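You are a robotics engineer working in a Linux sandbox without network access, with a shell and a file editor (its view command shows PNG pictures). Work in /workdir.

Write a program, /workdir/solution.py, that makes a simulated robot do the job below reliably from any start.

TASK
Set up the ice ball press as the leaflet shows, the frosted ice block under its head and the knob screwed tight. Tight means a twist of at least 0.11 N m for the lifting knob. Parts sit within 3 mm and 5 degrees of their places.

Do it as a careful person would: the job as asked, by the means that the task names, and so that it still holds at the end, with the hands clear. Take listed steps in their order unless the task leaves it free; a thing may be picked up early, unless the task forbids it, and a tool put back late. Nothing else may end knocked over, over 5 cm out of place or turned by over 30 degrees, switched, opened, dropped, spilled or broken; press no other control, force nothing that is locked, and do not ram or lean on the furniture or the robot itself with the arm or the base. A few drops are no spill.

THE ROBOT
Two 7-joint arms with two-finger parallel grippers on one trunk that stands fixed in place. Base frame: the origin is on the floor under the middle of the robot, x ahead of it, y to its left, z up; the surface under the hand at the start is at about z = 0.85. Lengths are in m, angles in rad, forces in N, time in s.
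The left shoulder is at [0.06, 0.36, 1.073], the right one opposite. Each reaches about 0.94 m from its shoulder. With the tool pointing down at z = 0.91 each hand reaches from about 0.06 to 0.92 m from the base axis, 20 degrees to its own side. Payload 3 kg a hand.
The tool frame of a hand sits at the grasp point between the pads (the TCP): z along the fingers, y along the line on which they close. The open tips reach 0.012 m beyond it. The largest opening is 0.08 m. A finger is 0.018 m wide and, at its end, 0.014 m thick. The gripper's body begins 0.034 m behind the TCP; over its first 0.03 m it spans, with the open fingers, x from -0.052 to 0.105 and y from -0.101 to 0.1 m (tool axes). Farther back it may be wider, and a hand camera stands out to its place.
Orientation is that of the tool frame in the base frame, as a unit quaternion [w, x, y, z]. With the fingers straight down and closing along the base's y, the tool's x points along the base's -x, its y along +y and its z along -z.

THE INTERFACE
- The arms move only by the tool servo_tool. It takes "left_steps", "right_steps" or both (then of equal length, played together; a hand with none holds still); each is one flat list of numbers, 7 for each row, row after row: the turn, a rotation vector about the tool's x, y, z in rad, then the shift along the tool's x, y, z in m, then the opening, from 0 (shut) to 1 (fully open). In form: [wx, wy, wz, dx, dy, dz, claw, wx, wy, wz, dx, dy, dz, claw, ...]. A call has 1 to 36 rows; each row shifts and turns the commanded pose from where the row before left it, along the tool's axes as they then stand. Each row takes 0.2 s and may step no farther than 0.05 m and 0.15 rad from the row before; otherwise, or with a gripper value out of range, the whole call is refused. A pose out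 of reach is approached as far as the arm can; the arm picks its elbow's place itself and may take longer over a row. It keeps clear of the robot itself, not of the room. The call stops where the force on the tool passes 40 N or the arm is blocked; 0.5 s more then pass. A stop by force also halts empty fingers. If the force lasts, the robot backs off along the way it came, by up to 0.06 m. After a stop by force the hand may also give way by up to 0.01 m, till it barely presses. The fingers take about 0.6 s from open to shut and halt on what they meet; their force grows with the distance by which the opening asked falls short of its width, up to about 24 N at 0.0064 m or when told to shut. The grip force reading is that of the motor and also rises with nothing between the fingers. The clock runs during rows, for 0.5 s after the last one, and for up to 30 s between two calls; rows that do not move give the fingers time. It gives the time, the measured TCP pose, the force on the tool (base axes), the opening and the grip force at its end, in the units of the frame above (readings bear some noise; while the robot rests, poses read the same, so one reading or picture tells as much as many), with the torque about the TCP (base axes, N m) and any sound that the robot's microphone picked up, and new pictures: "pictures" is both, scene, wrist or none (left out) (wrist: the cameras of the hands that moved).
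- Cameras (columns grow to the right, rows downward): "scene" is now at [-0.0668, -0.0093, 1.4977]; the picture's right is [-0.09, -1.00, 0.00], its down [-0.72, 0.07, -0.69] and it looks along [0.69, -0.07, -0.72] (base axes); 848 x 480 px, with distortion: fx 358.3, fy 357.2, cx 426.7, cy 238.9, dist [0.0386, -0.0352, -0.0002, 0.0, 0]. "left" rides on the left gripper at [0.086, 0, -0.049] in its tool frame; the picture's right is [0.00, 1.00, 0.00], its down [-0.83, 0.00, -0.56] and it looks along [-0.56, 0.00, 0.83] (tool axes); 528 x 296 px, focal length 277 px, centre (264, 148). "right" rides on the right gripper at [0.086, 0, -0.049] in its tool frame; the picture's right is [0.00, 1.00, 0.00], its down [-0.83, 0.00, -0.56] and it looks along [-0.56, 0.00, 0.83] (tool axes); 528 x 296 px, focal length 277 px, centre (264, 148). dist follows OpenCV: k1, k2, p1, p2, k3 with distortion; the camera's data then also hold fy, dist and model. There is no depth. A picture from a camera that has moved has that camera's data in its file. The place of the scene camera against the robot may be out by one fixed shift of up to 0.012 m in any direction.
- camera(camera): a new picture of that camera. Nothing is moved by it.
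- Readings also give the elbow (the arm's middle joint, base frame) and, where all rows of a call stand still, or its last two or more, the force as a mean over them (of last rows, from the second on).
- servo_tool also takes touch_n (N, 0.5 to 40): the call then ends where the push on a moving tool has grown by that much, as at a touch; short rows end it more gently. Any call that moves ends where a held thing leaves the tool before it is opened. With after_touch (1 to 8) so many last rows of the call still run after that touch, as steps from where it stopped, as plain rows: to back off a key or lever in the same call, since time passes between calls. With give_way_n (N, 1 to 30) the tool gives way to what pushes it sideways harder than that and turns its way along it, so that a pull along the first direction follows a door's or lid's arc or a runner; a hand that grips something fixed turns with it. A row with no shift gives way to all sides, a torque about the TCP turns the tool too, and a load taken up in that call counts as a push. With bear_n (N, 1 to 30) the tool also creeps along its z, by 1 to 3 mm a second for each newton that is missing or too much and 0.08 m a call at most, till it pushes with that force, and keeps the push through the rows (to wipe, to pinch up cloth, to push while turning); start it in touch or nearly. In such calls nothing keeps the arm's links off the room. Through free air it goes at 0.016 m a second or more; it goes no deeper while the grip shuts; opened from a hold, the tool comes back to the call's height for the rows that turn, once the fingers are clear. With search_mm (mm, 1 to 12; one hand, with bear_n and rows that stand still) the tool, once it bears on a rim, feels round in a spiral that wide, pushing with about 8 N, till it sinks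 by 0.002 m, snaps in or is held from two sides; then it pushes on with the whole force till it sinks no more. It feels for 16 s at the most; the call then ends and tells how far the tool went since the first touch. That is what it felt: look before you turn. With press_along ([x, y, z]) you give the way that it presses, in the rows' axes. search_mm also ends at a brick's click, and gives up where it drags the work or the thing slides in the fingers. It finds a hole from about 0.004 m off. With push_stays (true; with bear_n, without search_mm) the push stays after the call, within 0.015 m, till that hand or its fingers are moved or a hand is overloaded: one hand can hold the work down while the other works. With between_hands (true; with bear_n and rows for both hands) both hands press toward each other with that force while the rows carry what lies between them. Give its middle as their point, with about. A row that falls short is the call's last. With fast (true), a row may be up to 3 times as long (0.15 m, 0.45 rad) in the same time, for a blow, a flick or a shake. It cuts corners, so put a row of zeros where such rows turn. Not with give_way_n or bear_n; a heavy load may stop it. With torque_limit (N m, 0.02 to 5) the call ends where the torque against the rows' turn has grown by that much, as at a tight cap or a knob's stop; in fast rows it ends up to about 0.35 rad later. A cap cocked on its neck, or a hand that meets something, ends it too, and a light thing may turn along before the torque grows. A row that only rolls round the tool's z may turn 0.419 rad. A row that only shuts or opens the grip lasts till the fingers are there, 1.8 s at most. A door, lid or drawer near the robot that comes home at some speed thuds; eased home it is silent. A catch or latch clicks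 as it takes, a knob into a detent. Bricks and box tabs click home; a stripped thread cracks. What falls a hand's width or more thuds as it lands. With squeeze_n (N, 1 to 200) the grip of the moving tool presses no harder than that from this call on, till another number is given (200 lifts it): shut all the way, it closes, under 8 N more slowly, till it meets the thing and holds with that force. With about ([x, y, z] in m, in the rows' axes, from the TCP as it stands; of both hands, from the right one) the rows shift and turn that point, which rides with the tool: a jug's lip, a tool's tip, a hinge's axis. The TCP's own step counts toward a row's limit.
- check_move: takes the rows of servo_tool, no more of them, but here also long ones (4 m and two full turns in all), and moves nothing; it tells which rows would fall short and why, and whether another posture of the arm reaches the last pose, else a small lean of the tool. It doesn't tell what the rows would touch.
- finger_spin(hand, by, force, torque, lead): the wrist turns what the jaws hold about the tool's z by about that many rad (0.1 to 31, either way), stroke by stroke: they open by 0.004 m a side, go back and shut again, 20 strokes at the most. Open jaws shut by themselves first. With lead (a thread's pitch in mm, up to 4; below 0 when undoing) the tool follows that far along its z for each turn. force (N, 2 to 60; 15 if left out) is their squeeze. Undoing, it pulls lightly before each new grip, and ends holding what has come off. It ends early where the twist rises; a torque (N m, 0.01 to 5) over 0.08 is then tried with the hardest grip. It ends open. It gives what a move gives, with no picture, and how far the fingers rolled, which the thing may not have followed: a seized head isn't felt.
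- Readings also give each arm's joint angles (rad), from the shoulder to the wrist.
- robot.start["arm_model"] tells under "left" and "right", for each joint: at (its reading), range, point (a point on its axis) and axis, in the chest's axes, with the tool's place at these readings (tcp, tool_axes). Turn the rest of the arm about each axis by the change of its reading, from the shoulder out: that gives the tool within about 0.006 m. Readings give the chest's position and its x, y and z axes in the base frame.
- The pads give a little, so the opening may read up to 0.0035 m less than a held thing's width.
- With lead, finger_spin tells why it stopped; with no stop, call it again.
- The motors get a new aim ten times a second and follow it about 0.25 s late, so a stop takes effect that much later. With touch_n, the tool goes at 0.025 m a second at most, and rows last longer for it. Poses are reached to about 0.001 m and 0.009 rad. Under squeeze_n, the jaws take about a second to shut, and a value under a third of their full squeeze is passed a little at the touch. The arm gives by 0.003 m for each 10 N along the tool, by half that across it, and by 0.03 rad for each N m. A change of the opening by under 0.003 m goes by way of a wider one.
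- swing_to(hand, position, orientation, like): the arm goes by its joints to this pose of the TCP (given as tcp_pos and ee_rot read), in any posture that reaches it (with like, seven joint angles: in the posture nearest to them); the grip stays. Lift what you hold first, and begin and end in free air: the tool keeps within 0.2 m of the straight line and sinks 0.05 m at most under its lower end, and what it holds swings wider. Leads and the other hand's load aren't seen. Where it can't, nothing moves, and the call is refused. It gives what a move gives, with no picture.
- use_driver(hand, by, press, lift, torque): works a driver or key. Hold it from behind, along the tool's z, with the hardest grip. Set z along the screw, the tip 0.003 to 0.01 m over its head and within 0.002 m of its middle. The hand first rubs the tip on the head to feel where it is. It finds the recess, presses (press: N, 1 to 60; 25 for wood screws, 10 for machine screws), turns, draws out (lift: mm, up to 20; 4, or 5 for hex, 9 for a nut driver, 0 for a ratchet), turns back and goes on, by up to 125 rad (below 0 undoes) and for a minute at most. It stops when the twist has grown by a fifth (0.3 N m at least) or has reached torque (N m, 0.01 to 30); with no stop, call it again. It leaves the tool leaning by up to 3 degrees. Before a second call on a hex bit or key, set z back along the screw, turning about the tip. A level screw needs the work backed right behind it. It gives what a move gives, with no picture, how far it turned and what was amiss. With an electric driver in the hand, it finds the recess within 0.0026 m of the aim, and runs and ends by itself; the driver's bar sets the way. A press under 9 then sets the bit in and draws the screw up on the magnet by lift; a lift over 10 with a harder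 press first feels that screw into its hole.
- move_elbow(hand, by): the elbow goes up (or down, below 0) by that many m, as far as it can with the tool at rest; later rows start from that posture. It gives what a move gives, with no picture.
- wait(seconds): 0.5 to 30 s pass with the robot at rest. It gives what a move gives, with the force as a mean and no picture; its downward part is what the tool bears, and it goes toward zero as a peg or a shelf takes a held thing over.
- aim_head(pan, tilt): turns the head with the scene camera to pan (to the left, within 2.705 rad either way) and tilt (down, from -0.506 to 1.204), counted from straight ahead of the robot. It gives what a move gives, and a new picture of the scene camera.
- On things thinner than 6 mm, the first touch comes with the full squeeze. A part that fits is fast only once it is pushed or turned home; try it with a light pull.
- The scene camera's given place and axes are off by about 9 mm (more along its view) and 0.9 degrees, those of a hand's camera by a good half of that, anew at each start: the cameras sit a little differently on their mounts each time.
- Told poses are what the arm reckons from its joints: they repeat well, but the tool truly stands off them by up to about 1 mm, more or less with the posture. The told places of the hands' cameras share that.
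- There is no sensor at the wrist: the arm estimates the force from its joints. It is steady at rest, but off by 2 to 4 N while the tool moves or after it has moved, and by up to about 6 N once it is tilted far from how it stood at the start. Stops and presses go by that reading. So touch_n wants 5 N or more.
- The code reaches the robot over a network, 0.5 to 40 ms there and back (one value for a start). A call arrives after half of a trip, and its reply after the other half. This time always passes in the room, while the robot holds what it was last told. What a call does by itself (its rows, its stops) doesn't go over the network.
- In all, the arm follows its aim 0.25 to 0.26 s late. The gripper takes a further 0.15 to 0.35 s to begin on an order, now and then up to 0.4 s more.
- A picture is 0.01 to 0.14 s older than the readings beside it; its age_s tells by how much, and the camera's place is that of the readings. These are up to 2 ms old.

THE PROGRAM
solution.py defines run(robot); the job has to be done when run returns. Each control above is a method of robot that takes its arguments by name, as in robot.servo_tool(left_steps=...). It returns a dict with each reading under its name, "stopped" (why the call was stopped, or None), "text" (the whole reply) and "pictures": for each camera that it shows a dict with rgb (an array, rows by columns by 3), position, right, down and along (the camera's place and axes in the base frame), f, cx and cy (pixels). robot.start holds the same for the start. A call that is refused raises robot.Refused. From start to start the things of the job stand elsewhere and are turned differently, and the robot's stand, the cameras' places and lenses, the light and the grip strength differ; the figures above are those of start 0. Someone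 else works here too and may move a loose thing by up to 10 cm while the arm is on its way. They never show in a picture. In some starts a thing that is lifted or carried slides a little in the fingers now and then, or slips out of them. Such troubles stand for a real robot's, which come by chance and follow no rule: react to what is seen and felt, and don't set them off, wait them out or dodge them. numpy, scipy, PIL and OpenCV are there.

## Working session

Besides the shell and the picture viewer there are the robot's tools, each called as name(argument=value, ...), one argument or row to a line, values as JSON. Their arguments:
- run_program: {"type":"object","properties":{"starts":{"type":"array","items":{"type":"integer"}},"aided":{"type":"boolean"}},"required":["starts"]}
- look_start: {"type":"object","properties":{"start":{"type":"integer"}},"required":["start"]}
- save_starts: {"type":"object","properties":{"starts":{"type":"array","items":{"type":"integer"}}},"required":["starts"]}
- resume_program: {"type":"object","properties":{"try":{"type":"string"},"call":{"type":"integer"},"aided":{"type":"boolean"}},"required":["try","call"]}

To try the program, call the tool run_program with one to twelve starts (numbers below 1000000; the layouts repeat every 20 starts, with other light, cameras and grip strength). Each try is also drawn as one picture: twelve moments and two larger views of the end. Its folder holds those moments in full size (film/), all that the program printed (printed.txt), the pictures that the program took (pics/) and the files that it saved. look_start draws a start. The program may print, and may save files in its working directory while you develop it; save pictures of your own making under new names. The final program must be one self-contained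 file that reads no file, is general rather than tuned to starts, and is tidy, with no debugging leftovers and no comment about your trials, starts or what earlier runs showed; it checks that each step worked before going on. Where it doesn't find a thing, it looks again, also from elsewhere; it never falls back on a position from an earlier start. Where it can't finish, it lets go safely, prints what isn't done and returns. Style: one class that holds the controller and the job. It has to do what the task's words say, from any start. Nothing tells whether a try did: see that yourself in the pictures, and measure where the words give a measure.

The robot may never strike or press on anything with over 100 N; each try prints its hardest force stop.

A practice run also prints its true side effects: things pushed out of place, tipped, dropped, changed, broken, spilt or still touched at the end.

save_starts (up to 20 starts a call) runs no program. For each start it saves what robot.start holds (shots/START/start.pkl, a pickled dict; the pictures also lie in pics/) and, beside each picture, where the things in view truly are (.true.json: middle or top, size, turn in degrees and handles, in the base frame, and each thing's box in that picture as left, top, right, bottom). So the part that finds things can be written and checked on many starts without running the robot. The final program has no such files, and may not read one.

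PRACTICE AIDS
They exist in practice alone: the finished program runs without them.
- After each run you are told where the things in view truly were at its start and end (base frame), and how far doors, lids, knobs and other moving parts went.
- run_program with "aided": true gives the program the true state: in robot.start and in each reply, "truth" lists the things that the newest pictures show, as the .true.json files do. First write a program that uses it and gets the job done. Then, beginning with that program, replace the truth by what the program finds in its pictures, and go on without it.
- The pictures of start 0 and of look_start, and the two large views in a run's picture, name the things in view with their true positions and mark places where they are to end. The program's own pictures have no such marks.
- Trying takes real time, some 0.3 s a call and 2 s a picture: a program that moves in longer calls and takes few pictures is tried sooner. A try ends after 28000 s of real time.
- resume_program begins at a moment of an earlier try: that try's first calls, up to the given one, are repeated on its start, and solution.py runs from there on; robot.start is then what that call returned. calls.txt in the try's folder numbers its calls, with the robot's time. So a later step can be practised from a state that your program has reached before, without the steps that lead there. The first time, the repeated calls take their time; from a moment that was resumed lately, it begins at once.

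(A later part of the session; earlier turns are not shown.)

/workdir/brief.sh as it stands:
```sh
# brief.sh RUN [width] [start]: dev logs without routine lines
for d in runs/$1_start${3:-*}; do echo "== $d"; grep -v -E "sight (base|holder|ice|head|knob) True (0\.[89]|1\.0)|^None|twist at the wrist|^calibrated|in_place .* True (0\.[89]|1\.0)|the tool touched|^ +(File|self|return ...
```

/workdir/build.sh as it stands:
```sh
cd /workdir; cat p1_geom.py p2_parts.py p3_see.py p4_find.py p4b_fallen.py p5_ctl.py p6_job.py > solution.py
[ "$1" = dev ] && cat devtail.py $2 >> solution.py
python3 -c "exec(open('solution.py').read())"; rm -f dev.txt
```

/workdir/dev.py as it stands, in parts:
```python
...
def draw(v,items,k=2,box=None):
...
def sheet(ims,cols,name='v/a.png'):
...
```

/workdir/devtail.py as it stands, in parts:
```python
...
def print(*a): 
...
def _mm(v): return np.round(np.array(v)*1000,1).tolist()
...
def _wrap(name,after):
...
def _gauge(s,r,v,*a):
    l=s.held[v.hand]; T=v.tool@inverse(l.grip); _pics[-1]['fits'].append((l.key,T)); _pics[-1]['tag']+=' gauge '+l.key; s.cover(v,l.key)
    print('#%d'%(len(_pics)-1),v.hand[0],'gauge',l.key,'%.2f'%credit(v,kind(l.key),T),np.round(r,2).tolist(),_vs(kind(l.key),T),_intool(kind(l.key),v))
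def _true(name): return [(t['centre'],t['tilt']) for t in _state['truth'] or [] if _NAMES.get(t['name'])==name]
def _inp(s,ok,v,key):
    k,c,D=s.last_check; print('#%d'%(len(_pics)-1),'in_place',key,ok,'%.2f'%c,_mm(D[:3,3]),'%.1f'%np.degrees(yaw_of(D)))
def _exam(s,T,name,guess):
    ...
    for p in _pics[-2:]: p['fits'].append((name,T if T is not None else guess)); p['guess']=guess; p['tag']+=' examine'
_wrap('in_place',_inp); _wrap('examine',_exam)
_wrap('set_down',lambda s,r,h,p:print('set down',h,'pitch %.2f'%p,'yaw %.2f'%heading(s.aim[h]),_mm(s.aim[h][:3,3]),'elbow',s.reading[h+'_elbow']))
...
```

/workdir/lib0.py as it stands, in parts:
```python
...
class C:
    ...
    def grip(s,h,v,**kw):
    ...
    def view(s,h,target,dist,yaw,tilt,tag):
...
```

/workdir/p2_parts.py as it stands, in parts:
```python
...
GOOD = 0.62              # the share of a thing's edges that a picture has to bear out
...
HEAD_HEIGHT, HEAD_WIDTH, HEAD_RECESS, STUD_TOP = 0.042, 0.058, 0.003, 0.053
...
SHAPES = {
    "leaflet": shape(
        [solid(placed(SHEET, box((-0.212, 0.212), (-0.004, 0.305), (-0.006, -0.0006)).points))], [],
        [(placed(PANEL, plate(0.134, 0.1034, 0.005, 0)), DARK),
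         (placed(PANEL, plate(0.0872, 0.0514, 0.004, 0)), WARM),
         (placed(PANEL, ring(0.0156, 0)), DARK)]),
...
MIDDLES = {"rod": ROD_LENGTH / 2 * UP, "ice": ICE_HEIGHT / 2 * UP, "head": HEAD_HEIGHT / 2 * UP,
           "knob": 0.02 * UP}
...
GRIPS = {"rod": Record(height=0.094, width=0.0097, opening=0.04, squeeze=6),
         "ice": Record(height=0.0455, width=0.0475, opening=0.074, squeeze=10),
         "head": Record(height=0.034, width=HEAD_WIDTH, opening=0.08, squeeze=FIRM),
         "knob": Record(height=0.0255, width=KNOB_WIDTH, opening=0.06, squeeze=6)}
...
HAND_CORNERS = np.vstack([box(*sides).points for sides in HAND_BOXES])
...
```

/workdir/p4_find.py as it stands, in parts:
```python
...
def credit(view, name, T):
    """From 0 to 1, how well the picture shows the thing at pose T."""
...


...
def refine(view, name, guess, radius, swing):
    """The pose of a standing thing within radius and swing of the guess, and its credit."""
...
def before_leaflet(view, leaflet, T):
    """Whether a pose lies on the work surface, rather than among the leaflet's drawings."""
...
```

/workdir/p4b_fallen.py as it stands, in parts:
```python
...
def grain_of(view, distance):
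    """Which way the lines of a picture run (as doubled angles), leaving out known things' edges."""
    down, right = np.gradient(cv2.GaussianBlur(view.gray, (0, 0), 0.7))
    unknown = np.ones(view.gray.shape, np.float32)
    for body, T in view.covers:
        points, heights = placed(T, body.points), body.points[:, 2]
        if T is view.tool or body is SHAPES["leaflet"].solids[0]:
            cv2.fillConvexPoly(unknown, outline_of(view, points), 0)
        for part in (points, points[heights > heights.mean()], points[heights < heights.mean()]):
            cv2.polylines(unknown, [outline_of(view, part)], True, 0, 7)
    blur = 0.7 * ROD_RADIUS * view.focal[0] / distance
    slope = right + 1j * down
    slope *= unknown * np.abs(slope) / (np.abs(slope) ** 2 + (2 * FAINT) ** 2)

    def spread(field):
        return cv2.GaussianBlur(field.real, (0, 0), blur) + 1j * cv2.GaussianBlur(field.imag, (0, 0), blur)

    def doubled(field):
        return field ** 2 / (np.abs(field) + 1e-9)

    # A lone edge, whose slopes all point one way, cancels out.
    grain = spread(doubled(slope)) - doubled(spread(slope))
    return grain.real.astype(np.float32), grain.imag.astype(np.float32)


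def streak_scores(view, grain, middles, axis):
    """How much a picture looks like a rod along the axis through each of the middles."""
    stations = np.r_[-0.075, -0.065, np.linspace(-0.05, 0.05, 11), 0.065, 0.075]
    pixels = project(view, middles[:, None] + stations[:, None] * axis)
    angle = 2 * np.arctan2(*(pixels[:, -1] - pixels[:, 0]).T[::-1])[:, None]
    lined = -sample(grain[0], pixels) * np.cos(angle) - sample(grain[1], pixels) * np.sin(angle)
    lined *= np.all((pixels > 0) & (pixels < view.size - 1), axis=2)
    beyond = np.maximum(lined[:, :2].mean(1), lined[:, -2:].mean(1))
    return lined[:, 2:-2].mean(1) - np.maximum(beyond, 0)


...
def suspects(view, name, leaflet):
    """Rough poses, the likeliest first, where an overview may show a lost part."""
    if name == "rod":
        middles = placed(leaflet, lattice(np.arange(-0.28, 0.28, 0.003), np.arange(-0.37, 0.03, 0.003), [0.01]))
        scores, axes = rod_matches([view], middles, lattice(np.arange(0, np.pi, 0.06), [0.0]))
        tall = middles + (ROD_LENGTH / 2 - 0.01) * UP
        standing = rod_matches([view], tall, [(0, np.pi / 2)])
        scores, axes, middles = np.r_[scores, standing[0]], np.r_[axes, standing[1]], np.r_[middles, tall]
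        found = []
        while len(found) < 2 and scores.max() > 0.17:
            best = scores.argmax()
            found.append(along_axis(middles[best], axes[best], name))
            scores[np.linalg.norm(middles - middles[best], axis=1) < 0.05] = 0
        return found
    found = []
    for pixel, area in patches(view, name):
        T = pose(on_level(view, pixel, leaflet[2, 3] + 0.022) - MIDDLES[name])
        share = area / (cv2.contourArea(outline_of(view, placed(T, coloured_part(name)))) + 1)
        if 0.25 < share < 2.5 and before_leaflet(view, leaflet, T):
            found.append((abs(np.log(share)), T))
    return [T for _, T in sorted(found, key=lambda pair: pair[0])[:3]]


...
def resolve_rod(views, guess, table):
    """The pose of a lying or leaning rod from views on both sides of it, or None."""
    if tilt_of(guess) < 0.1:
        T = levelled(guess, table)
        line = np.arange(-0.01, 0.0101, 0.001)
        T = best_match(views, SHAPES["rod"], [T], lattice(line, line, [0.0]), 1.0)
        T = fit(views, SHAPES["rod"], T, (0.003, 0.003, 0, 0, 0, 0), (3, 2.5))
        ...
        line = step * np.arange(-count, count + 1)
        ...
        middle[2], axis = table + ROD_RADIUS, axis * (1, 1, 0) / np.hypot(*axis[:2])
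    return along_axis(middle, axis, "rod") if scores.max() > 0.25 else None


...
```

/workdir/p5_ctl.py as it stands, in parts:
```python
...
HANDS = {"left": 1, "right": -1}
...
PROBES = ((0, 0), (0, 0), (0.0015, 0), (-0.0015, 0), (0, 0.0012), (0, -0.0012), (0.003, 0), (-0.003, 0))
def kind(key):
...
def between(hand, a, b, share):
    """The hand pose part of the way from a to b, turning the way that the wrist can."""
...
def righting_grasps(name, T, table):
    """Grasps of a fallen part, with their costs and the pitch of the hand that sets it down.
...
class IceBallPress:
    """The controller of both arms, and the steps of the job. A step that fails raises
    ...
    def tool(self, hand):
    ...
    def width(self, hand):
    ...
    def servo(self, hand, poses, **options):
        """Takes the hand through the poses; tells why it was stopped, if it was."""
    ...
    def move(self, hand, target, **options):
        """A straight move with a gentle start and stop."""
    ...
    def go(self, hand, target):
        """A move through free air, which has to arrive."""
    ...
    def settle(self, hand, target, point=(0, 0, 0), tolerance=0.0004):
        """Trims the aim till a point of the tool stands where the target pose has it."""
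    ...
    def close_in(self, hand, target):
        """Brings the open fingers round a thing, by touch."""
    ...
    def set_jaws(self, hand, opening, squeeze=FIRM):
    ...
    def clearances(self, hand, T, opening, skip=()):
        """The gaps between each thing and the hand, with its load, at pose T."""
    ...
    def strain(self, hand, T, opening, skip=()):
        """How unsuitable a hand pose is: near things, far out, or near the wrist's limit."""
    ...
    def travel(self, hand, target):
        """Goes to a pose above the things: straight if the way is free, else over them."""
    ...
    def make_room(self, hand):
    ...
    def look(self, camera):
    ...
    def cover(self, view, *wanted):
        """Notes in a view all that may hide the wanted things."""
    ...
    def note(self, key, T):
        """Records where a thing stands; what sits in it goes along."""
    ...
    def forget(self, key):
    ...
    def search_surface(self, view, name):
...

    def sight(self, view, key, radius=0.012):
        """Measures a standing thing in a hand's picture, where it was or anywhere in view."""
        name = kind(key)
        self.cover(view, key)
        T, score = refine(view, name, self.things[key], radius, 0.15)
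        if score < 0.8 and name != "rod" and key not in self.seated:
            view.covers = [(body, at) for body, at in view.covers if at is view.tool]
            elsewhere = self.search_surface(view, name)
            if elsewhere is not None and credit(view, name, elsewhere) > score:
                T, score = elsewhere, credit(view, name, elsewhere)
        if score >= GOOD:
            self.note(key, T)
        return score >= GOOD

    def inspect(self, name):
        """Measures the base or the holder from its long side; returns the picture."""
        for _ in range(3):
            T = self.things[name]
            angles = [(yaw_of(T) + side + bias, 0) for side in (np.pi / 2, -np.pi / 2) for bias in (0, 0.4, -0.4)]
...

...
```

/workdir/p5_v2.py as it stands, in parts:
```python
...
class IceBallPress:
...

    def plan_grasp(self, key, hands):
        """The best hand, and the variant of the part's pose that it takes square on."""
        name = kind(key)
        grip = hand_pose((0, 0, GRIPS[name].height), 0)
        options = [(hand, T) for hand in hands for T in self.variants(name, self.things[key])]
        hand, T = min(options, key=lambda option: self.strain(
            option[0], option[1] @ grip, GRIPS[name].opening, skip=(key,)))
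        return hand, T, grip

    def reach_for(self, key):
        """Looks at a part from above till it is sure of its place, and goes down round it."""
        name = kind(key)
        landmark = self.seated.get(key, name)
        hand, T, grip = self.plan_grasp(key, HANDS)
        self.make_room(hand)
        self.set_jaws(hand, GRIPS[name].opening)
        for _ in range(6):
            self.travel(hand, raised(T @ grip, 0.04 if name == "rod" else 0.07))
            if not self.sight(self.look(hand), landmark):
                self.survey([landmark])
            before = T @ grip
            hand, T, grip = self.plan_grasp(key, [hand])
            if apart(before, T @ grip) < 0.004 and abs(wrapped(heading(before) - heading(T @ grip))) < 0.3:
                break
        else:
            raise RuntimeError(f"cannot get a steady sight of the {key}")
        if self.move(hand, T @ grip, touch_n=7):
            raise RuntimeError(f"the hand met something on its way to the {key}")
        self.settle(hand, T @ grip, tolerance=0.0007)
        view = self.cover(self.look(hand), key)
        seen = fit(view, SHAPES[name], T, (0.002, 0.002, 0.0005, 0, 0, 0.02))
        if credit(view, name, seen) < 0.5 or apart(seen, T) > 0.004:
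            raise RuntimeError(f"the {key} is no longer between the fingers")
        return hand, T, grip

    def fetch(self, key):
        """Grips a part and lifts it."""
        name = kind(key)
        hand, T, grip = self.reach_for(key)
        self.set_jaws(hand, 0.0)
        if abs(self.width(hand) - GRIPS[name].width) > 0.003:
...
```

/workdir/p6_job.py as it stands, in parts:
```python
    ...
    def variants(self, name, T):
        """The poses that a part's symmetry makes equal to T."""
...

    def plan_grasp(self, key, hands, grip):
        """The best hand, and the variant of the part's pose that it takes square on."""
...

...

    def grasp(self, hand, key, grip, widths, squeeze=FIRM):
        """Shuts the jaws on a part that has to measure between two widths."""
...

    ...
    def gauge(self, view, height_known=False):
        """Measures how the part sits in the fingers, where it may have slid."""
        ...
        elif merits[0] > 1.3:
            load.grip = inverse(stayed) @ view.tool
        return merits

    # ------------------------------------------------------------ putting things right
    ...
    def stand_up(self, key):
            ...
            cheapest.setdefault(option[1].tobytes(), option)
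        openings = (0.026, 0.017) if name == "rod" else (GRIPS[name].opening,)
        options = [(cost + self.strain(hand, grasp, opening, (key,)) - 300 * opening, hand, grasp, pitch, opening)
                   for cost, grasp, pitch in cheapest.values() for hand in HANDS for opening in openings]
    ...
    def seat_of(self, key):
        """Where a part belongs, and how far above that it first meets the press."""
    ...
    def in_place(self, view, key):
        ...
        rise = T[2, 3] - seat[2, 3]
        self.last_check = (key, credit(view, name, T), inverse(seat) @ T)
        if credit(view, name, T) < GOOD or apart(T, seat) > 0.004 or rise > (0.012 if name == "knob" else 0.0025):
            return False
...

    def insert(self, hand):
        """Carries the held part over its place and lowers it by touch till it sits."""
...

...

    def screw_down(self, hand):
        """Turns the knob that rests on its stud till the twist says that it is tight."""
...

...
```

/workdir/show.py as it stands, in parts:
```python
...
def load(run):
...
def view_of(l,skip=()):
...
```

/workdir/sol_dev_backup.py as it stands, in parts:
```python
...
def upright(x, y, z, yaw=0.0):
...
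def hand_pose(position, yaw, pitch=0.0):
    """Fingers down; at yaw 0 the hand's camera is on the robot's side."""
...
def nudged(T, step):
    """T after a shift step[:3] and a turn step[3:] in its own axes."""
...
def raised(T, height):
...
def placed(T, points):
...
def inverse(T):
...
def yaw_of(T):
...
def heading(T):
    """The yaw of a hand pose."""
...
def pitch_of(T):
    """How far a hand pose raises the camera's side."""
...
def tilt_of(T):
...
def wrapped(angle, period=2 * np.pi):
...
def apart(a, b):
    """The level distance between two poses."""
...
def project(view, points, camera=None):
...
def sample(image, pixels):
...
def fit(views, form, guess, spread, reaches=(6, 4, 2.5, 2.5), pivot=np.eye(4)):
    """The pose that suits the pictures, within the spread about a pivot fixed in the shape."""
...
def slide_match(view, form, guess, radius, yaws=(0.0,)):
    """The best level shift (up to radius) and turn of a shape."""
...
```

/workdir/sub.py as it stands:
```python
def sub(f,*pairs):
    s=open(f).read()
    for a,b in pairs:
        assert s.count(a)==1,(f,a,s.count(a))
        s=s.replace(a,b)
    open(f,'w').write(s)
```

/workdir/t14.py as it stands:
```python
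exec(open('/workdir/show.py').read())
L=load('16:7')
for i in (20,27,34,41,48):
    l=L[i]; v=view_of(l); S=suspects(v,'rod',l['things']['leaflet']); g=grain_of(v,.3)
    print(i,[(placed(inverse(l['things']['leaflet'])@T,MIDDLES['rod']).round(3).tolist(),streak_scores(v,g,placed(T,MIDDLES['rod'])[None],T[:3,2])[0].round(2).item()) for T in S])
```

```bash
cd /workdir && python3 - <<'E'
from sub import sub
sub('p4b_fallen.py',
('''    """Which way the lines of a picture run (as doubled angles), leaving out known things' edges."""''',
'''    """Which way the lines of a picture run (as doubled angles), and where it glints or is as blue
    as steel, which a shadow is not. The edges of known things are left out."""'''),
('''    return grain.real.astype(np.float32), grain.imag.astype(np.float32)
''','''    tint = cv2.GaussianBlur(np.clip(128 - 800 * view.warm / (view.gray + 0.05), 0, 255), (0, 0), 1.2)
    bluer = np.clip((tint - cv2.medianBlur(tint.astype(np.uint8), 2 * int(5 * blur) + 1)) / 25, 0, 1)
    glint = cv2.morphologyEx(view.gray, cv2.MORPH_TOPHAT, np.ones((int(blur) + 3,) * 2))
    steel = unknown * (bluer + np.clip(5 * glint - 0.15, 0, 1))
    steel = cv2.GaussianBlur(steel, (0, 0), blur) - cv2.GaussianBlur(steel, (0, 0), 3 * blur)
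    return [field.astype(np.float32) for field in (grain.real, grain.imag, steel)]
'''),
('''    lined *= np.all(''','''    lined = (1 - STEEL) * lined + STEEL * 2 * sample(grain[2], pixels)
    lined *= np.all('''))
E
cat > t17.py <<'E'
exec(open('/workdir/show.py').read())
cases=[]
for r,idx in (('23:8',(24,25)),('23:8',(30,31)),('23:8',(35,36)),('12:0',(26,30)),('12:3',(26,28)),('12:5',(22,24))):
    L=load(r); lost='rod 1' if r=='12:5' else 'rod 2'
    cases.append((r,[L[i] for i in idx],lost)); del L
for STEEL in (0,.4,.7):
  out=[]
  for r,ls,lost in cases:
    V=[view_of(l,[lost]) for l in ls]
    t=[t for t in ls[0]['truth'] if t['name']=='guide rod' and t['tilt']>60][0]
    g=ls[0].get('guess'); g=suspects(V[0],'rod',ls[0]['things']['leaflet'])[0] if g is None else g
    T=resolve_rod(V,g,.8495)
    if T is None: out.append('None'); continue
    sc=np.mean([streak_scores(v,grain_of(v,.21),placed(T,MIDDLES['rod'])[None],T[:3,2])[0] for v in V])
    out.append('%s t%.0f/%d s%.2f'%(((placed(inverse(T),t['centre'])-MIDDLES['rod'])*1000).round().astype(int),np.degrees(tilt_of(T)),t['tilt'],sc))
  print(STEEL,' | '.join(out))
E
python3 t17.py
```

```text
0 [-1  1 -8] t97/90 s0.37 | [0 5 1] t90/90 s0.42 | [0 5 0] t90/90 s0.42 | [ 0  5 10] t81/90 s0.55 | [ 5  2 -2] t71/110 s0.36 | [-1 -5 -5] t85/90 s0.52
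0.4 [ 0 -1 -3] t90/90 s0.52 | [ 0  0 -2] t90/90 s0.65 | [0 0 0] t90/90 s0.66 | [ 1 -4 -2] t73/90 s0.62 | [ 5  3 -5] t71/110 s0.45 | [  0   1 -16] t96/90 s0.39
0.7 [ 0 -2 -4] t90/90 s0.69 | [ 0  0 -2] t90/90 s0.84 | [ 0  0 -1] t90/90 s0.87 | [-2 -4  1] t74/90 s0.74 | [  9   4 -12] t70/110 s0.53 | [-2  4  1] t104/90 s0.54
```

```bash
cd /workdir && python3 - <<'E'
from sub import sub
sub('p4b_fallen.py',("    lined = (1 - STEEL) * lined + STEEL * 2 * sample(grain[2], pixels)\n","    lined = 0.5 * lined + sample(grain[2], pixels)\n"))
E
python3 t11.py | awk 'NR%2' | cut -c1-110; python3 t14.py | cut -c1-120
```

```text
12:0 26 [130.  74.] [([-15.0, 13.0], 0.54), ([22.0, -21.0], 0.3)] 2.0
12:0 33 [131.  75.] [([1.0, -4.0], 0.57), ([-46.0, 45.0], 0.2)] 1.8
12:0 38 [128.  74.] [([-2.0, -1.0], 0.58), ([-37.0, 36.0], 0.25)] 1.9
12:3 26 [268. 172.] [([20.0, 0.0], 0.38), ([-7.0, 4.0], 0.26)] 1.6
12:3 31 [268. 172.] [([20.0, 0.0], 0.4), ([-25.0, 6.0], 0.33)] 1.6
12:3 36 [268. 170.] [([20.0, 0.0], 0.37), ([-25.0, 6.0], 0.31)] 1.7
12:5 22 [219. 156.] [([12.0, 5.0], 0.38), ([-37.0, -10.0], 0.27)] 1.8
12:5 27 [219. 155.] [([9.0, 4.0], 0.38), ([-43.0, -11.0], 0.32)] 1.8
12:5 32 [219. 155.] [([9.0, 4.0], 0.37), ([-43.0, -11.0], 0.3)] 1.8
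20 [([-0.262, -0.295, 0.055], 0.1), ([-0.214, -0.295, 0.01], 0.16)]
27 [([-0.019, -0.298, 0.01], 0.28), ([-0.082, -0.298, 0.01], 0.21)]
34 [([-0.028, -0.205, 0.055], 0.29), ([0.047, -0.292, 0.055], 0.23)]
41 [([0.023, -0.304, 0.01], 0.17), ([-0.106, -0.286, 0.01], 0.25)]
48 [([-0.148, -0.31, 0.01], 0.19), ([-0.241, -0.238, 0.01], 0.21)]
```

```bash
cd /workdir && python3 - <<'E'
from sub import sub
sub('p4b_fallen.py',("scores.max() > 0.17","scores.max() > 0.2"),("if scores.max() > 0.25 else None","if scores.max() > 0.33 else None"))
s=open('p5_ctl.py').read()
old=s[s.index("    def sight(self, view, key, radius=0.012):"):s.index("    def inspect(self, name):")]
new='''    def sight(self, view, key, radius=0.012):
        """Measures a standing thing in a hand's picture, where it was or anywhere in view."""
        name, before = kind(key), self.things[key]
        T, score = refine(self.cover(view, key), name, before, radius, 0.15)
        if score < 0.8 and name != "rod" and key not in self.seated:
            view.covers = [(body, at) for body, at in view.covers if at is view.tool]
            nearby = slide_match(view, SHAPES[name], before, 0.11, np.linspace(-0.6, 0.6, 9))
            for guess in (nearby, self.search_surface(view, name)):
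                if guess is not None and before_leaflet(view, self.things["leaflet"], guess):
                    self.note(key, guess)
                    T, score = max((T, score), refine(self.cover(view, key), name, guess, radius, 0.15),
                                   key=lambda pair: pair[1])
                    self.note(key, before)
        if score >= GOOD:
            self.note(key, T)
        return score >= GOOD

'''
open('p5_ctl.py','w').write(s.replace(old,new))
s=open('p6_job.py').read()
old=s[s.index("    def plan_grasp("):s.index("    def grasp(self")]
new='''    def plan_grasp(self, key, hands):
        """The best hand, variant of the part's pose, grip on that, and opening of the jaws.

        Where the part is hemmed in, the jaws open less, or they take the head higher up.
        """
        name = kind(key)
        usual = GRIPS[name]
        heights = (usual.height, HEAD_HEIGHT + 0.003) if name == "head" else (usual.height,)
        options = [Record(hand=hand, at=T, grip=hand_pose((0, 0, height), 0), opening=opening)
                   for hand in hands for T in self.variants(name, self.things[key])
                   for height in heights for opening in (usual.opening, usual.width + 0.012)]
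        return min(options, key=lambda option: (
            self.strain(option.hand, option.at @ option.grip, option.opening, skip=(key,))
            + 8 * (option.opening != usual.opening) + 20 * (option.grip[2, 3] != usual.height)))

    def reach_for(self, key):
        """Looks at a part from above till it is sure of its place, and goes down round it."""
        name = kind(key)
        landmark = "holder" if self.seated.get(key) == "holder" else key
        plan = self.plan_grasp(key, HANDS)
        hand = plan.hand
        self.make_room(hand)
        for _ in range(6):
            before = plan
            self.set_jaws(hand, plan.opening)
            self.travel(hand, raised(plan.at @ plan.grip, 0.04 if name == "rod" else 0.07))
            if not self.sight(self.look(hand), landmark):
                self.forget(key)
                raise RuntimeError(f"the {key} is not where it was")
            plan = self.plan_grasp(key, [hand])
            if apart(before.at, plan.at) < 0.004 and abs(wrapped(yaw_of(before.at) - yaw_of(plan.at))) < 0.3:
                break
        else:
            raise RuntimeError(f"cannot get a steady sight of the {key}")
        if plan.opening != before.opening:
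            self.set_jaws(hand, plan.opening)
        self.close_in(hand, plan.at @ plan.grip)
        view = self.cover(self.look(hand), key)
        seen = fit([view], SHAPES[name], plan.at, (0.002, 0.002, 0, 0, 0, 0.02))
        if credit(view, name, seen) < 0.5 or apart(seen, plan.at) > 0.004:
            raise RuntimeError(f"the {key} is no longer between the fingers")
        plan.grip[::2, 3] = placed(inverse(plan.at), self.tool(hand)[:3, 3])[::2]
        return hand, plan.grip

'''
s=s.replace(old,new)
old=s[s.index("    def insert(self, hand):"):s.index("    def screw_down(self")]
new='''    def over_seat(self, hand, height, yaw):
        """The hand pose that holds its part this high above the part's seat."""
        load = self.held[hand]
        return self.seat_of(load.key)[0] @ upright(0, 0, height, yaw) @ load.grip

    def hover(self, hand, height, yaw, height_known):
        """Holds the part over its seat till the press is seen to stay put, and measures the part."""
        landmark = "head" if self.held[hand].key == "knob" else "base"
        for _ in range(4):
            before = self.things[landmark]
            self.travel(hand, self.over_seat(hand, height, yaw))
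            view = self.look(hand)
            if not (self.sight(view, landmark) or self.sight(view, "base")):
                break
            self.gauge(view, height_known)
            if apart(before, self.things[landmark]) < 0.004:
                return
        raise RuntimeError("cannot make out the press")

    def lower(self, hand, depth):
        """Lowers the held part by touch; tells how far above its seat it stopped, if it did."""
        load = self.held[hand]
        if not self.move(hand, raised(self.aim[hand], -depth), touch_n=6):
            return np.inf
        return (self.tool(hand) @ inverse(load.grip))[2, 3] - self.seat_of(load.key)[0][2, 3]

    def insert(self, hand):
        """Carries the held part over its place and lowers it till it sits."""
        load = self.held[hand]
        name, entry = kind(load.key), self.seat_of(load.key)[1]
        clear = 0.115 if name == "ice" else entry + 0.028
        highest = {"rod": 0.01, "ice": 0.0016, "head": 0.0025, "knob": 0.0095}[name]
        yaw = min((0, np.pi) if name in ("ice", "head") else (np.pi / 2, -np.pi / 2),
                  key=lambda yaw: self.strain(hand, self.over_seat(hand, entry + 0.1, yaw), self.width(hand)))
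        stood_on_top = False
        for attempt, probe in enumerate(PROBES):
            self.hover(hand, clear, yaw, stood_on_top)
            if name == "ice":
                self.go(hand, self.over_seat(hand, 0.1, yaw))
            target = nudged(self.over_seat(hand, entry + 0.005, yaw), (*probe, 0, 0, 0, 0))
            self.go(hand, target)
            self.set_jaws(hand, 0.0)
            self.settle(hand, target, inverse(load.grip)[:3, 3])
            height = self.lower(hand, entry + 0.017 + 0.002 * attempt)
            if highest < height < entry + 0.003 and name in ("head", "knob") and attempt:
                self.servo(hand, [self.aim[hand]] * 2, bear_n=8, search_mm=3)
                self.aim[hand] = self.tool(hand)
                height = self.lower(hand, entry + 0.01)
            if height < highest:
                return
            stood_on_top = name in ("rod", "head") and entry + 0.001 < height < entry + 0.02
            if stood_on_top:
                load.grip = raised(load.grip, height - entry)
            self.go(hand, self.over_seat(hand, clear, yaw))
        raise RuntimeError(f"the {load.key} does not go in")

'''
s=s.replace(old,new)
open('p6_job.py','w').write(s)
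sub('p6_job.py',('openings = (0.026, 0.017) if name == "rod" else (GRIPS[name].opening,)','openings = (0.036, 0.028, 0.02) if name == "rod" else (GRIPS[name].opening,)'),
("- 300 * opening","- 500 * opening"),
("            load.grip = inverse(stayed) @ view.tool\n        return merits\n","            load.grip = inverse(stayed) @ view.tool\n"),
("        self.last_check = (key, credit(view, name, T), inverse(seat) @ T)\n",""))
sub('devtail.py',("np.round(r,2).tolist(),",""),
("    k,c,D=s.last_check; print('#%d'%(len(_pics)-1),'in_place',key,ok,'%.2f'%c,_mm(D[:3,3]),'%.1f'%np.degrees(yaw_of(D)))","    print('#%d'%(len(_pics)-1),'in_place',key,ok,'%.2f'%_state['credit'])"),
("_wrap('in_place',_inp)","_credit=credit\ndef credit(*a):\n    _state['credit']=_credit(*a); return _state['credit']\n_wrap('lower',lambda s,r,h,d:print(s.held[h].key,'height %.1f'%(r*1000)))\n_wrap('in_place',_inp)"))
E
cat > hook_drop.py <<'E'

# dev hook: lets each part fall once, at a random moment of its carry
_rng=np.random.default_rng(int(__import__('time').time()*1000)%100000)
_left={'rod 1':.6,'rod 2':.6,'ice':1,'head':1,'knob':1}
_hover=IceBallPress.hover
def _drop(self,hand,height,yaw,known):
    key=self.held[hand].key
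    if key in _left and _rng.random()<_left.pop(key):
        a=self.aim[hand]; b=self.over_seat(hand,height,yaw); a=raised(a,b[2,3]-a[2,3])
        s=_rng.uniform(.2,1.); T=between(hand,a,b,s)
        self.go(hand,a); self.go(hand,nudged(T,(0,0,0,0,_rng.uniform(-.15,.15),0)))
        print('DROP',key,'%.2f'%s,_mm(T[:3,3])); self.opening[hand]=self.width(hand)+.012
        self.servo(hand,[self.aim[hand]]*4); self.set_jaws(hand,0.)
    return _hover(self,hand,height,yaw,known)
IceBallPress.hover=_drop
E
sed -i 's/|the tool touched|/|the tool touched|gauge .* (0\\.[789][0-9]|1\\.00) err|/' brief.sh
sh build.sh dev hook_drop.py
```

```text
(no output)
```

run_program(
  starts=[2,11],
  aided=true,
)

```text
start 2: the program ran to its end; ended at 287 s after 119 calls; force stops 0; side effects: none; picture: runs/025_start2/film.png
truly, at the start (base frame, m): ice press base middle [0.571, 0.09, 0.878], turned 29.0 degrees; guide rod middle [0.54, 0.243, 0.913], turned -99.0 degrees; guide rod middle [0.6, 0.233, 0.913], turned -99.0 degrees; frosted ice block middle [0.416, 0.144, 0.872], turned -65.0 degrees; press head middle [0.575, -0.081, 0.876], turned -103.0 degrees; lifting knob middle [0.46, -0.118, 0.865], turned -74.0 degrees; rod holder middle [0.57, 0.238, 0.865], turned -99.0 degrees; kettle lid middle [0.709, -0.465, 1.125], turned to -0.0 degrees (shut 0.0, open 82.0); leaflet middle [0.792, -0.012, 0.983], turned -90.0 degrees; kettle middle [0.708, -0.493, 1.024], turned -90.0 degrees; mug middle [0.448, -0.4, 0.957], turned -120.0 degrees; kettle base middle [0.708, -0.462, 0.921], turned -90.0 degrees; kettle switch middle [0.612, -0.517, 0.948], turned to 0.0 degrees (shut 0.0, open 14.0)
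truly, at the end (base frame, m): ice press base middle [0.571, 0.09, 0.878], turned 29.0 degrees; guide rod middle [0.541, 0.243, 0.913], turned -100.0 degrees; guide rod middle [0.542, 0.21, 0.855], turned -110.0 degrees; frosted ice block middle [0.416, 0.144, 0.872], turned -65.0 degrees; press head middle [0.575, -0.081, 0.876], turned -103.0 degrees; lifting knob middle [0.46, -0.118, 0.865], turned -74.0 degrees; mug middle [0.448, -0.4, 0.957], turned -120.0 degrees; rod holder middle [0.57, 0.238, 0.865], turned -100.0 degrees; kettle switch middle [0.612, -0.517, 0.948], turned to 0.0 degrees (shut 0.0, open 14.0); kettle middle [0.708, -0.493, 1.024], turned -90.0 degrees; mug middle [0.488, -0.7, 0.957], turned -70.0 degrees; kettle base middle [0.708, -0.462, 0.921], turned -90.0 degrees
truly, parts that move: kettle lid turns from 0 (shut) to 82 (open) degrees: -0 at the start, -0 to -0 on the way, -0 at the end; kettle switch turns from 0 (shut) to 14 (open) degrees: 0 at the start, 0 to 0 on the way, 0 at the end

start 11: the program ran to its end; ended at 568 s after 469 calls; force stops 0; side effects: press head was dropped, not set down; press ice was dropped, not set down; picture: runs/025_start11/film.png
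truly, at the start (base frame, m): ice press base middle [0.488, -0.034, 0.878], turned -77.0 degrees; guide rod middle [0.526, 0.152, 0.913], turned -83.0 degrees; guide rod middle [0.586, 0.159, 0.913], turned -83.0 degrees; frosted ice block middle [0.409, 0.134, 0.872], turned -153.0 degrees; press head middle [0.547, -0.241, 0.876], turned -147.0 degrees; lifting knob middle [0.424, -0.208, 0.865], turned 127.0 degrees; leaflet middle [0.731, -0.104, 0.983], turned -87.0 degrees; kettle lid middle [0.659, -0.565, 1.125], turned to -0.0 degrees (shut 0.0, open 82.0); rod holder middle [0.556, 0.156, 0.865], turned -83.0 degrees; mug middle [0.398, -0.5, 0.957], turned -120.0 degrees; kettle middle [0.658, -0.593, 1.024], turned -90.0 degrees; kettle base middle [0.658, -0.562, 0.921], turned -90.0 degrees; kettle switch middle [0.562, -0.617, 0.948], turned to 0.0 degrees (shut 0.0, open 14.0)
truly, at the end (base frame, m): ice press base middle [0.488, -0.034, 0.878], turned -77.0 degrees; guide rod middle [0.497, -0.069, 0.937], turned -46.0 degrees; guide rod middle [0.48, 0.001, 0.937], turned -69.0 degrees; frosted ice block middle [0.489, -0.034, 0.925], turned 177.0 degrees; press head middle [0.516, -0.142, 0.876], turned -162.0 degrees; lifting knob middle [0.424, -0.208, 0.865], turned 127.0 degrees; mug middle [0.398, -0.5, 0.957], turned -120.0 degrees; rod holder middle [0.556, 0.156, 0.865], turned -83.0 degrees; kettle switch middle [0.562, -0.617, 0.948], turned to 0.0 degrees (shut 0.0, open 14.0); kettle middle [0.658, -0.593, 1.024], turned -90.0 degrees; kettle base middle [0.658, -0.562, 0.921], turned -90.0 degrees
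truly, parts that move: kettle lid turns from 0 (shut) to 82 (open) degrees: -0 at the start, -0 to -0 on the way, -0 at the end; kettle switch turns from 0 (shut) to 14 (open) degrees: 0 at the start, 0 to 0 on the way, 0 at the end
```

```bash
cd /workdir && sh brief.sh 025 150 '*' 50 | grep -v in_place
```

```text
== runs/025_start11
rod 1 height 0.2
DROP rod 2 0.61 [520.7, 62.5, 1028.0]
Trouble: the rod 2 slipped out of the fingers
#21 examine rod guess [527.3, 60.8, 904.9] -> err [-0.5, -0.3, -0.1] 0.0 tilt 0.0/0 truth [([0.497, -0.069, 0.937], 0), ([0.525, 0.064, 0.905], 0)]
#22 l sight rod 2 True 0.96 err [-0.2, -0.7, -0.1] 0.0 tilt 0.0/0
rod 2 height 21.8
rod 2 height 19.9
rod 2 height 21.7
rod 2 height 20.0
rod 2 height 19.7
rod 2 height 21.6
rod 2 height 21.8
rod 2 height 20.1
Trouble: the rod 2 does not go in
set down left pitch 0.01 yaw -0.20 [378.0, -131.0, 1013.4] elbow [0.172, 0.2691, 1.3661]
#36 examine rod guess [306.6, -366.6, 859.9] -> False truth [([0.497, -0.069, 0.937], 0), ([0.376, -0.129, 0.905], 0)]
  [242 swing_to t=302.3] ['[-1.2 -1.2  0.7  2.4  0.7  1.8 -0.7]->[ 0.1 -0.8  0.   2.5  0.   1.4  0.1]']
#38 examine rod guess [384.0, -126.2, 904.9] -> err [0.6, -1.3, -0.1] 0.0 tilt 0.0/0 truth [([0.497, -0.069, 0.937], 0), ([0.376, -0.129, 0.905], 0)]
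#39 r sight rod 2 True 0.92 err [0.6, -1.0, -0.1] 0.0 tilt 0.0/0
rod 2 height 0.2
DROP ice 0.28 [429.9, 86.4, 1063.2]
  [298 servo_tool t=373.4] ['heard: thud']
Trouble: the ice slipped out of the fingers
#49 examine ice guess [454.6, 69.5, 871.9] -> err [-0.4, -0.3, 0.4] 0.0 tilt 0.2/0 truth [([0.453, 0.071, 0.872], 0)]
ice height 0.2
DROP head 0.25 [533.8, -133.7, 1053.9]
  [376 servo_tool t=472.8] ['heard: thud']
Trouble: the head slipped out of the fingers
#60 examine head guess [517.8, -141.2, 871.9] -> err [-0.2, -1.0, 0.5] -0.0 tilt 0.3/0 truth [([0.516, -0.142, 0.876], 0)]
Trouble: the right hand met something on its way down
Trouble: the right hand met something on its way down
Trouble: the right hand met something on its way down
Trouble: the right hand met something on its way down
Not done: the head is not in place; the knob is not in place; the knob is not tight
== runs/025_start2
DROP rod 1 0.96 [541.5, 79.1, 1028.2]
Trouble: the rod 1 slipped out of the fingers
#17 examine rod guess [537.4, 208.1, 860.1] -> err [-1.6, -1.9, 0.1] 0.0 tilt 90.0/90 truth [([0.541, 0.243, 0.913], 0), ([0.542, 0.21, 0.855], 90)]
Trouble: cannot get at the fallen rod 1
Trouble: cannot get at the fallen rod 1
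Trouble: cannot get at the fallen rod 1
Trouble: cannot get at the fallen rod 1
Not done: the rod 1 is not in place; the rod 2 is not in place; the ice is not in place; the head is not in place; the knob is not in place; the knob 
```

```bash
cd /workdir; grep -A26 "#22 l sight" runs/025_start11/dev.txt | grep -v "tool touched" | cut -c1-125 | head -16; cat > t18.py <<'E'
exec(open('/workdir/show.py').read()); exec(open('p5_ctl.py').read()+open('p6_job.py').read())
def ctl(l):
    c=IceBallPress.__new__(IceBallPress); c.things=dict(l['things']); c.table=c.things['base'][2,3]; c.held={h:None for h in HANDS}; c.spurned=[]; return c
if __name__=='__main__' and sys.argv[0].endswith('t18.py'):
    L=load('25:2'); l=L[17]; c=ctl(l); T=l['fits'][0][1]
    t0=time.time(); G=sorted(righting_grasps('rod',T,c.table),key=lambda o:o[0]); ch={}
    for o in G: ch.setdefault(o[1].tobytes(),o)
    O=sorted([(cost+c.strain(h,g,op)-500*op,h,g,p,op) for cost,g,p in ch.values() for h in HANDS for op in (.036,.028,.02)],key=lambda o:o[0]); print(len(O),time.time()-t0)
    for o in O[:40:6]:
        g=o[2]; print('%.1f'%o[0],o[1],'yaw %.2f p %.2f->%.2f'%(heading(g),pitch_of(g),o[3]),o[4],g[:3,3],c.clearances(o[1],g,o[4]).min().round(4),placed(inverse(c.things['leaflet'])@nudged(g,(0,0,-.06,0,0,0)),HAND_CORNERS)[:,0].min().round(3))
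E
python3 t18.py; grep -c check_move runs/025_start2/calls.txt
```

```text
#22 l sight rod 2 True 0.96 err [-0.2, -0.7, -0.1] 0.0 tilt 0.0/0
#24 l sight base True 0.99 err [-0.1, -0.2, -0.1] 0.4 tilt 0.0/0
#24 l gauge rod 2 1.00 err [1.0, -0.3, -2.4] 0.0 tilt 0.9/0 true in tool [0.6, 0.5, 38.2] tilt 0
rod 2 height 21.8
#25 l sight base True 0.99 err [-0.1, -0.2, -0.1] 0.4 tilt 0.0/0
#25 l gauge rod 2 1.00 err [0.5, 0.1, -2.2] 0.0 tilt 0.2/1 true in tool [0.4, 0.1, 38.4] tilt 1
rod 2 height 19.9
#26 l sight base True 1.00 err [-0.1, -0.3, -0.1] 0.4 tilt 0.0/0
#26 l gauge rod 2 0.99 err [0.2, -0.5, -1.9] 0.0 tilt 0.3/0 true in tool [-0.2, 0.5, 38.7] tilt 0
rod 2 height 21.7
#27 l sight base True 0.98 err [-0.0, -0.3, -0.1] 0.4 tilt 0.0/0
#27 l gauge rod 2 0.98 err [0.2, -0.3, -2.2] 0.0 tilt 0.4/1 true in tool [-0.1, 0.4, 38.4] tilt 1
rod 2 height 20.0
#28 l sight base True 0.99 err [-0.2, -0.4, -0.1] 0.4 tilt 0.0/0
#28 l gauge rod 2 0.99 err [0.5, -0.0, -1.9] 0.0 tilt 0.3/1 true in tool [0.3, 0.2, 38.7] tilt 1
rod 2 height 19.7
7434 59.42045617103577
68.2 left yaw -0.37 p -0.15->1.42 0.02 [0.4957 0.2255 0.864 ] 0.0 -0.359
156.0 left yaw -0.37 p -0.25->1.32 0.036 [0.4957 0.2255 0.8647] -0.0015 -0.365
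159.4 left yaw -0.37 p -0.30->1.27 0.028 [0.4957 0.2255 0.865 ] -0.0022 -0.369
160.8 right yaw -0.37 p -0.25->1.32 0.028 [0.4957 0.2255 0.8647] -0.0015 -0.365
162.8 right yaw -0.37 p -0.30->1.27 0.02 [0.4957 0.2255 0.865 ] -0.0022 -0.369
163.7 right yaw -0.37 p -0.40->1.17 0.028 [0.4957 0.2255 0.8654] -0.0035 -0.375
166.6 right yaw -0.37 p -0.15->1.42 0.028 [0.4957 0.2255 0.864 ] -0.0001 -0.359
9
```

```bash
cd /workdir && python3 - <<'E'
exec(open('/workdir/show.py').read())
L=load('25:11'); ims=[]
for i in (13,24,25,26,27,28,29):
    l=L[i]; key,g=l['held']; T=[T for n,T in l['fits'] if n==key][0]
    v=view_of(l,[key]); ft=placed(inverse(l['tool']),T[:3,3])
    t=min([t for t in l['truth'] if t['name']=='guide rod'],key=lambda t:np.linalg.norm(t['centre']-l['tool'][:3,3]))
    print(i,'foot in tool before',(inverse(g)[:3,3]*1000).round(1),'after',(ft*1000).round(1),'tool z %.4f'%l['tool'][2,3],t['centre'],t['foot_top_z'],t['tilt'],'yaw %.2f'%heading(l['tool']))
    c=project(v,T[:3,3]).round().astype(int)
    ims.append(draw(v,[(SHAPES['rod'],T),(SHAPES['base'],l['things']['base'])],5,(c[0]-22,c[1]-40,c[0]+22,c[1]+30)))
sheet(ims,7)
print(L[23]['tool'][:3,3],L[22]['fits'][0][1][:3,3])
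E
```

```text
13 foot in tool before [-0.3  0.  93.9] after [-0.1 -0.3 93.9] tool z 1.0285 [0.497, -0.069, 0.99] [0.935, 1.045] 0 yaw 0.23
24 foot in tool before [ 0.1  0.  93.6] after [-0.6  0.  95.6] tool z 1.0282 [0.479, 0.001, 0.99] [0.935, 1.045] 0 yaw 0.23
25 foot in tool before [-0.6  0.  95.6] after [-0.4  0.2 95.6] tool z 1.0294 [0.479, 0.001, 0.991] [0.936, 1.046] 1 yaw 0.23
26 foot in tool before [-0.4  0.2 95.6] after [-0.7  0.2 95.6] tool z 1.0297 [0.479, 0.001, 0.991] [0.936, 1.046] 0 yaw 0.23
27 foot in tool before [-0.7  0.2 95.6] after [-0.6  0.3 95.6] tool z 1.0294 [0.479, 0.001, 0.991] [0.936, 1.046] 1 yaw 0.24
28 foot in tool before [-0.6  0.3 95.6] after [-0.5  0.4 95.6] tool z 1.0297 [0.478, 0.001, 0.991] [0.936, 1.046] 1 yaw 0.23
29 foot in tool before [-0.5  0.4 95.6] after [-1.   0.1 95.6] tool z 1.0296 [0.479, 0.0, 0.991] [0.936, 1.046] 0 yaw 0.23
[0.5248 0.0632 0.9435] [0.5248 0.0633 0.8499]
```

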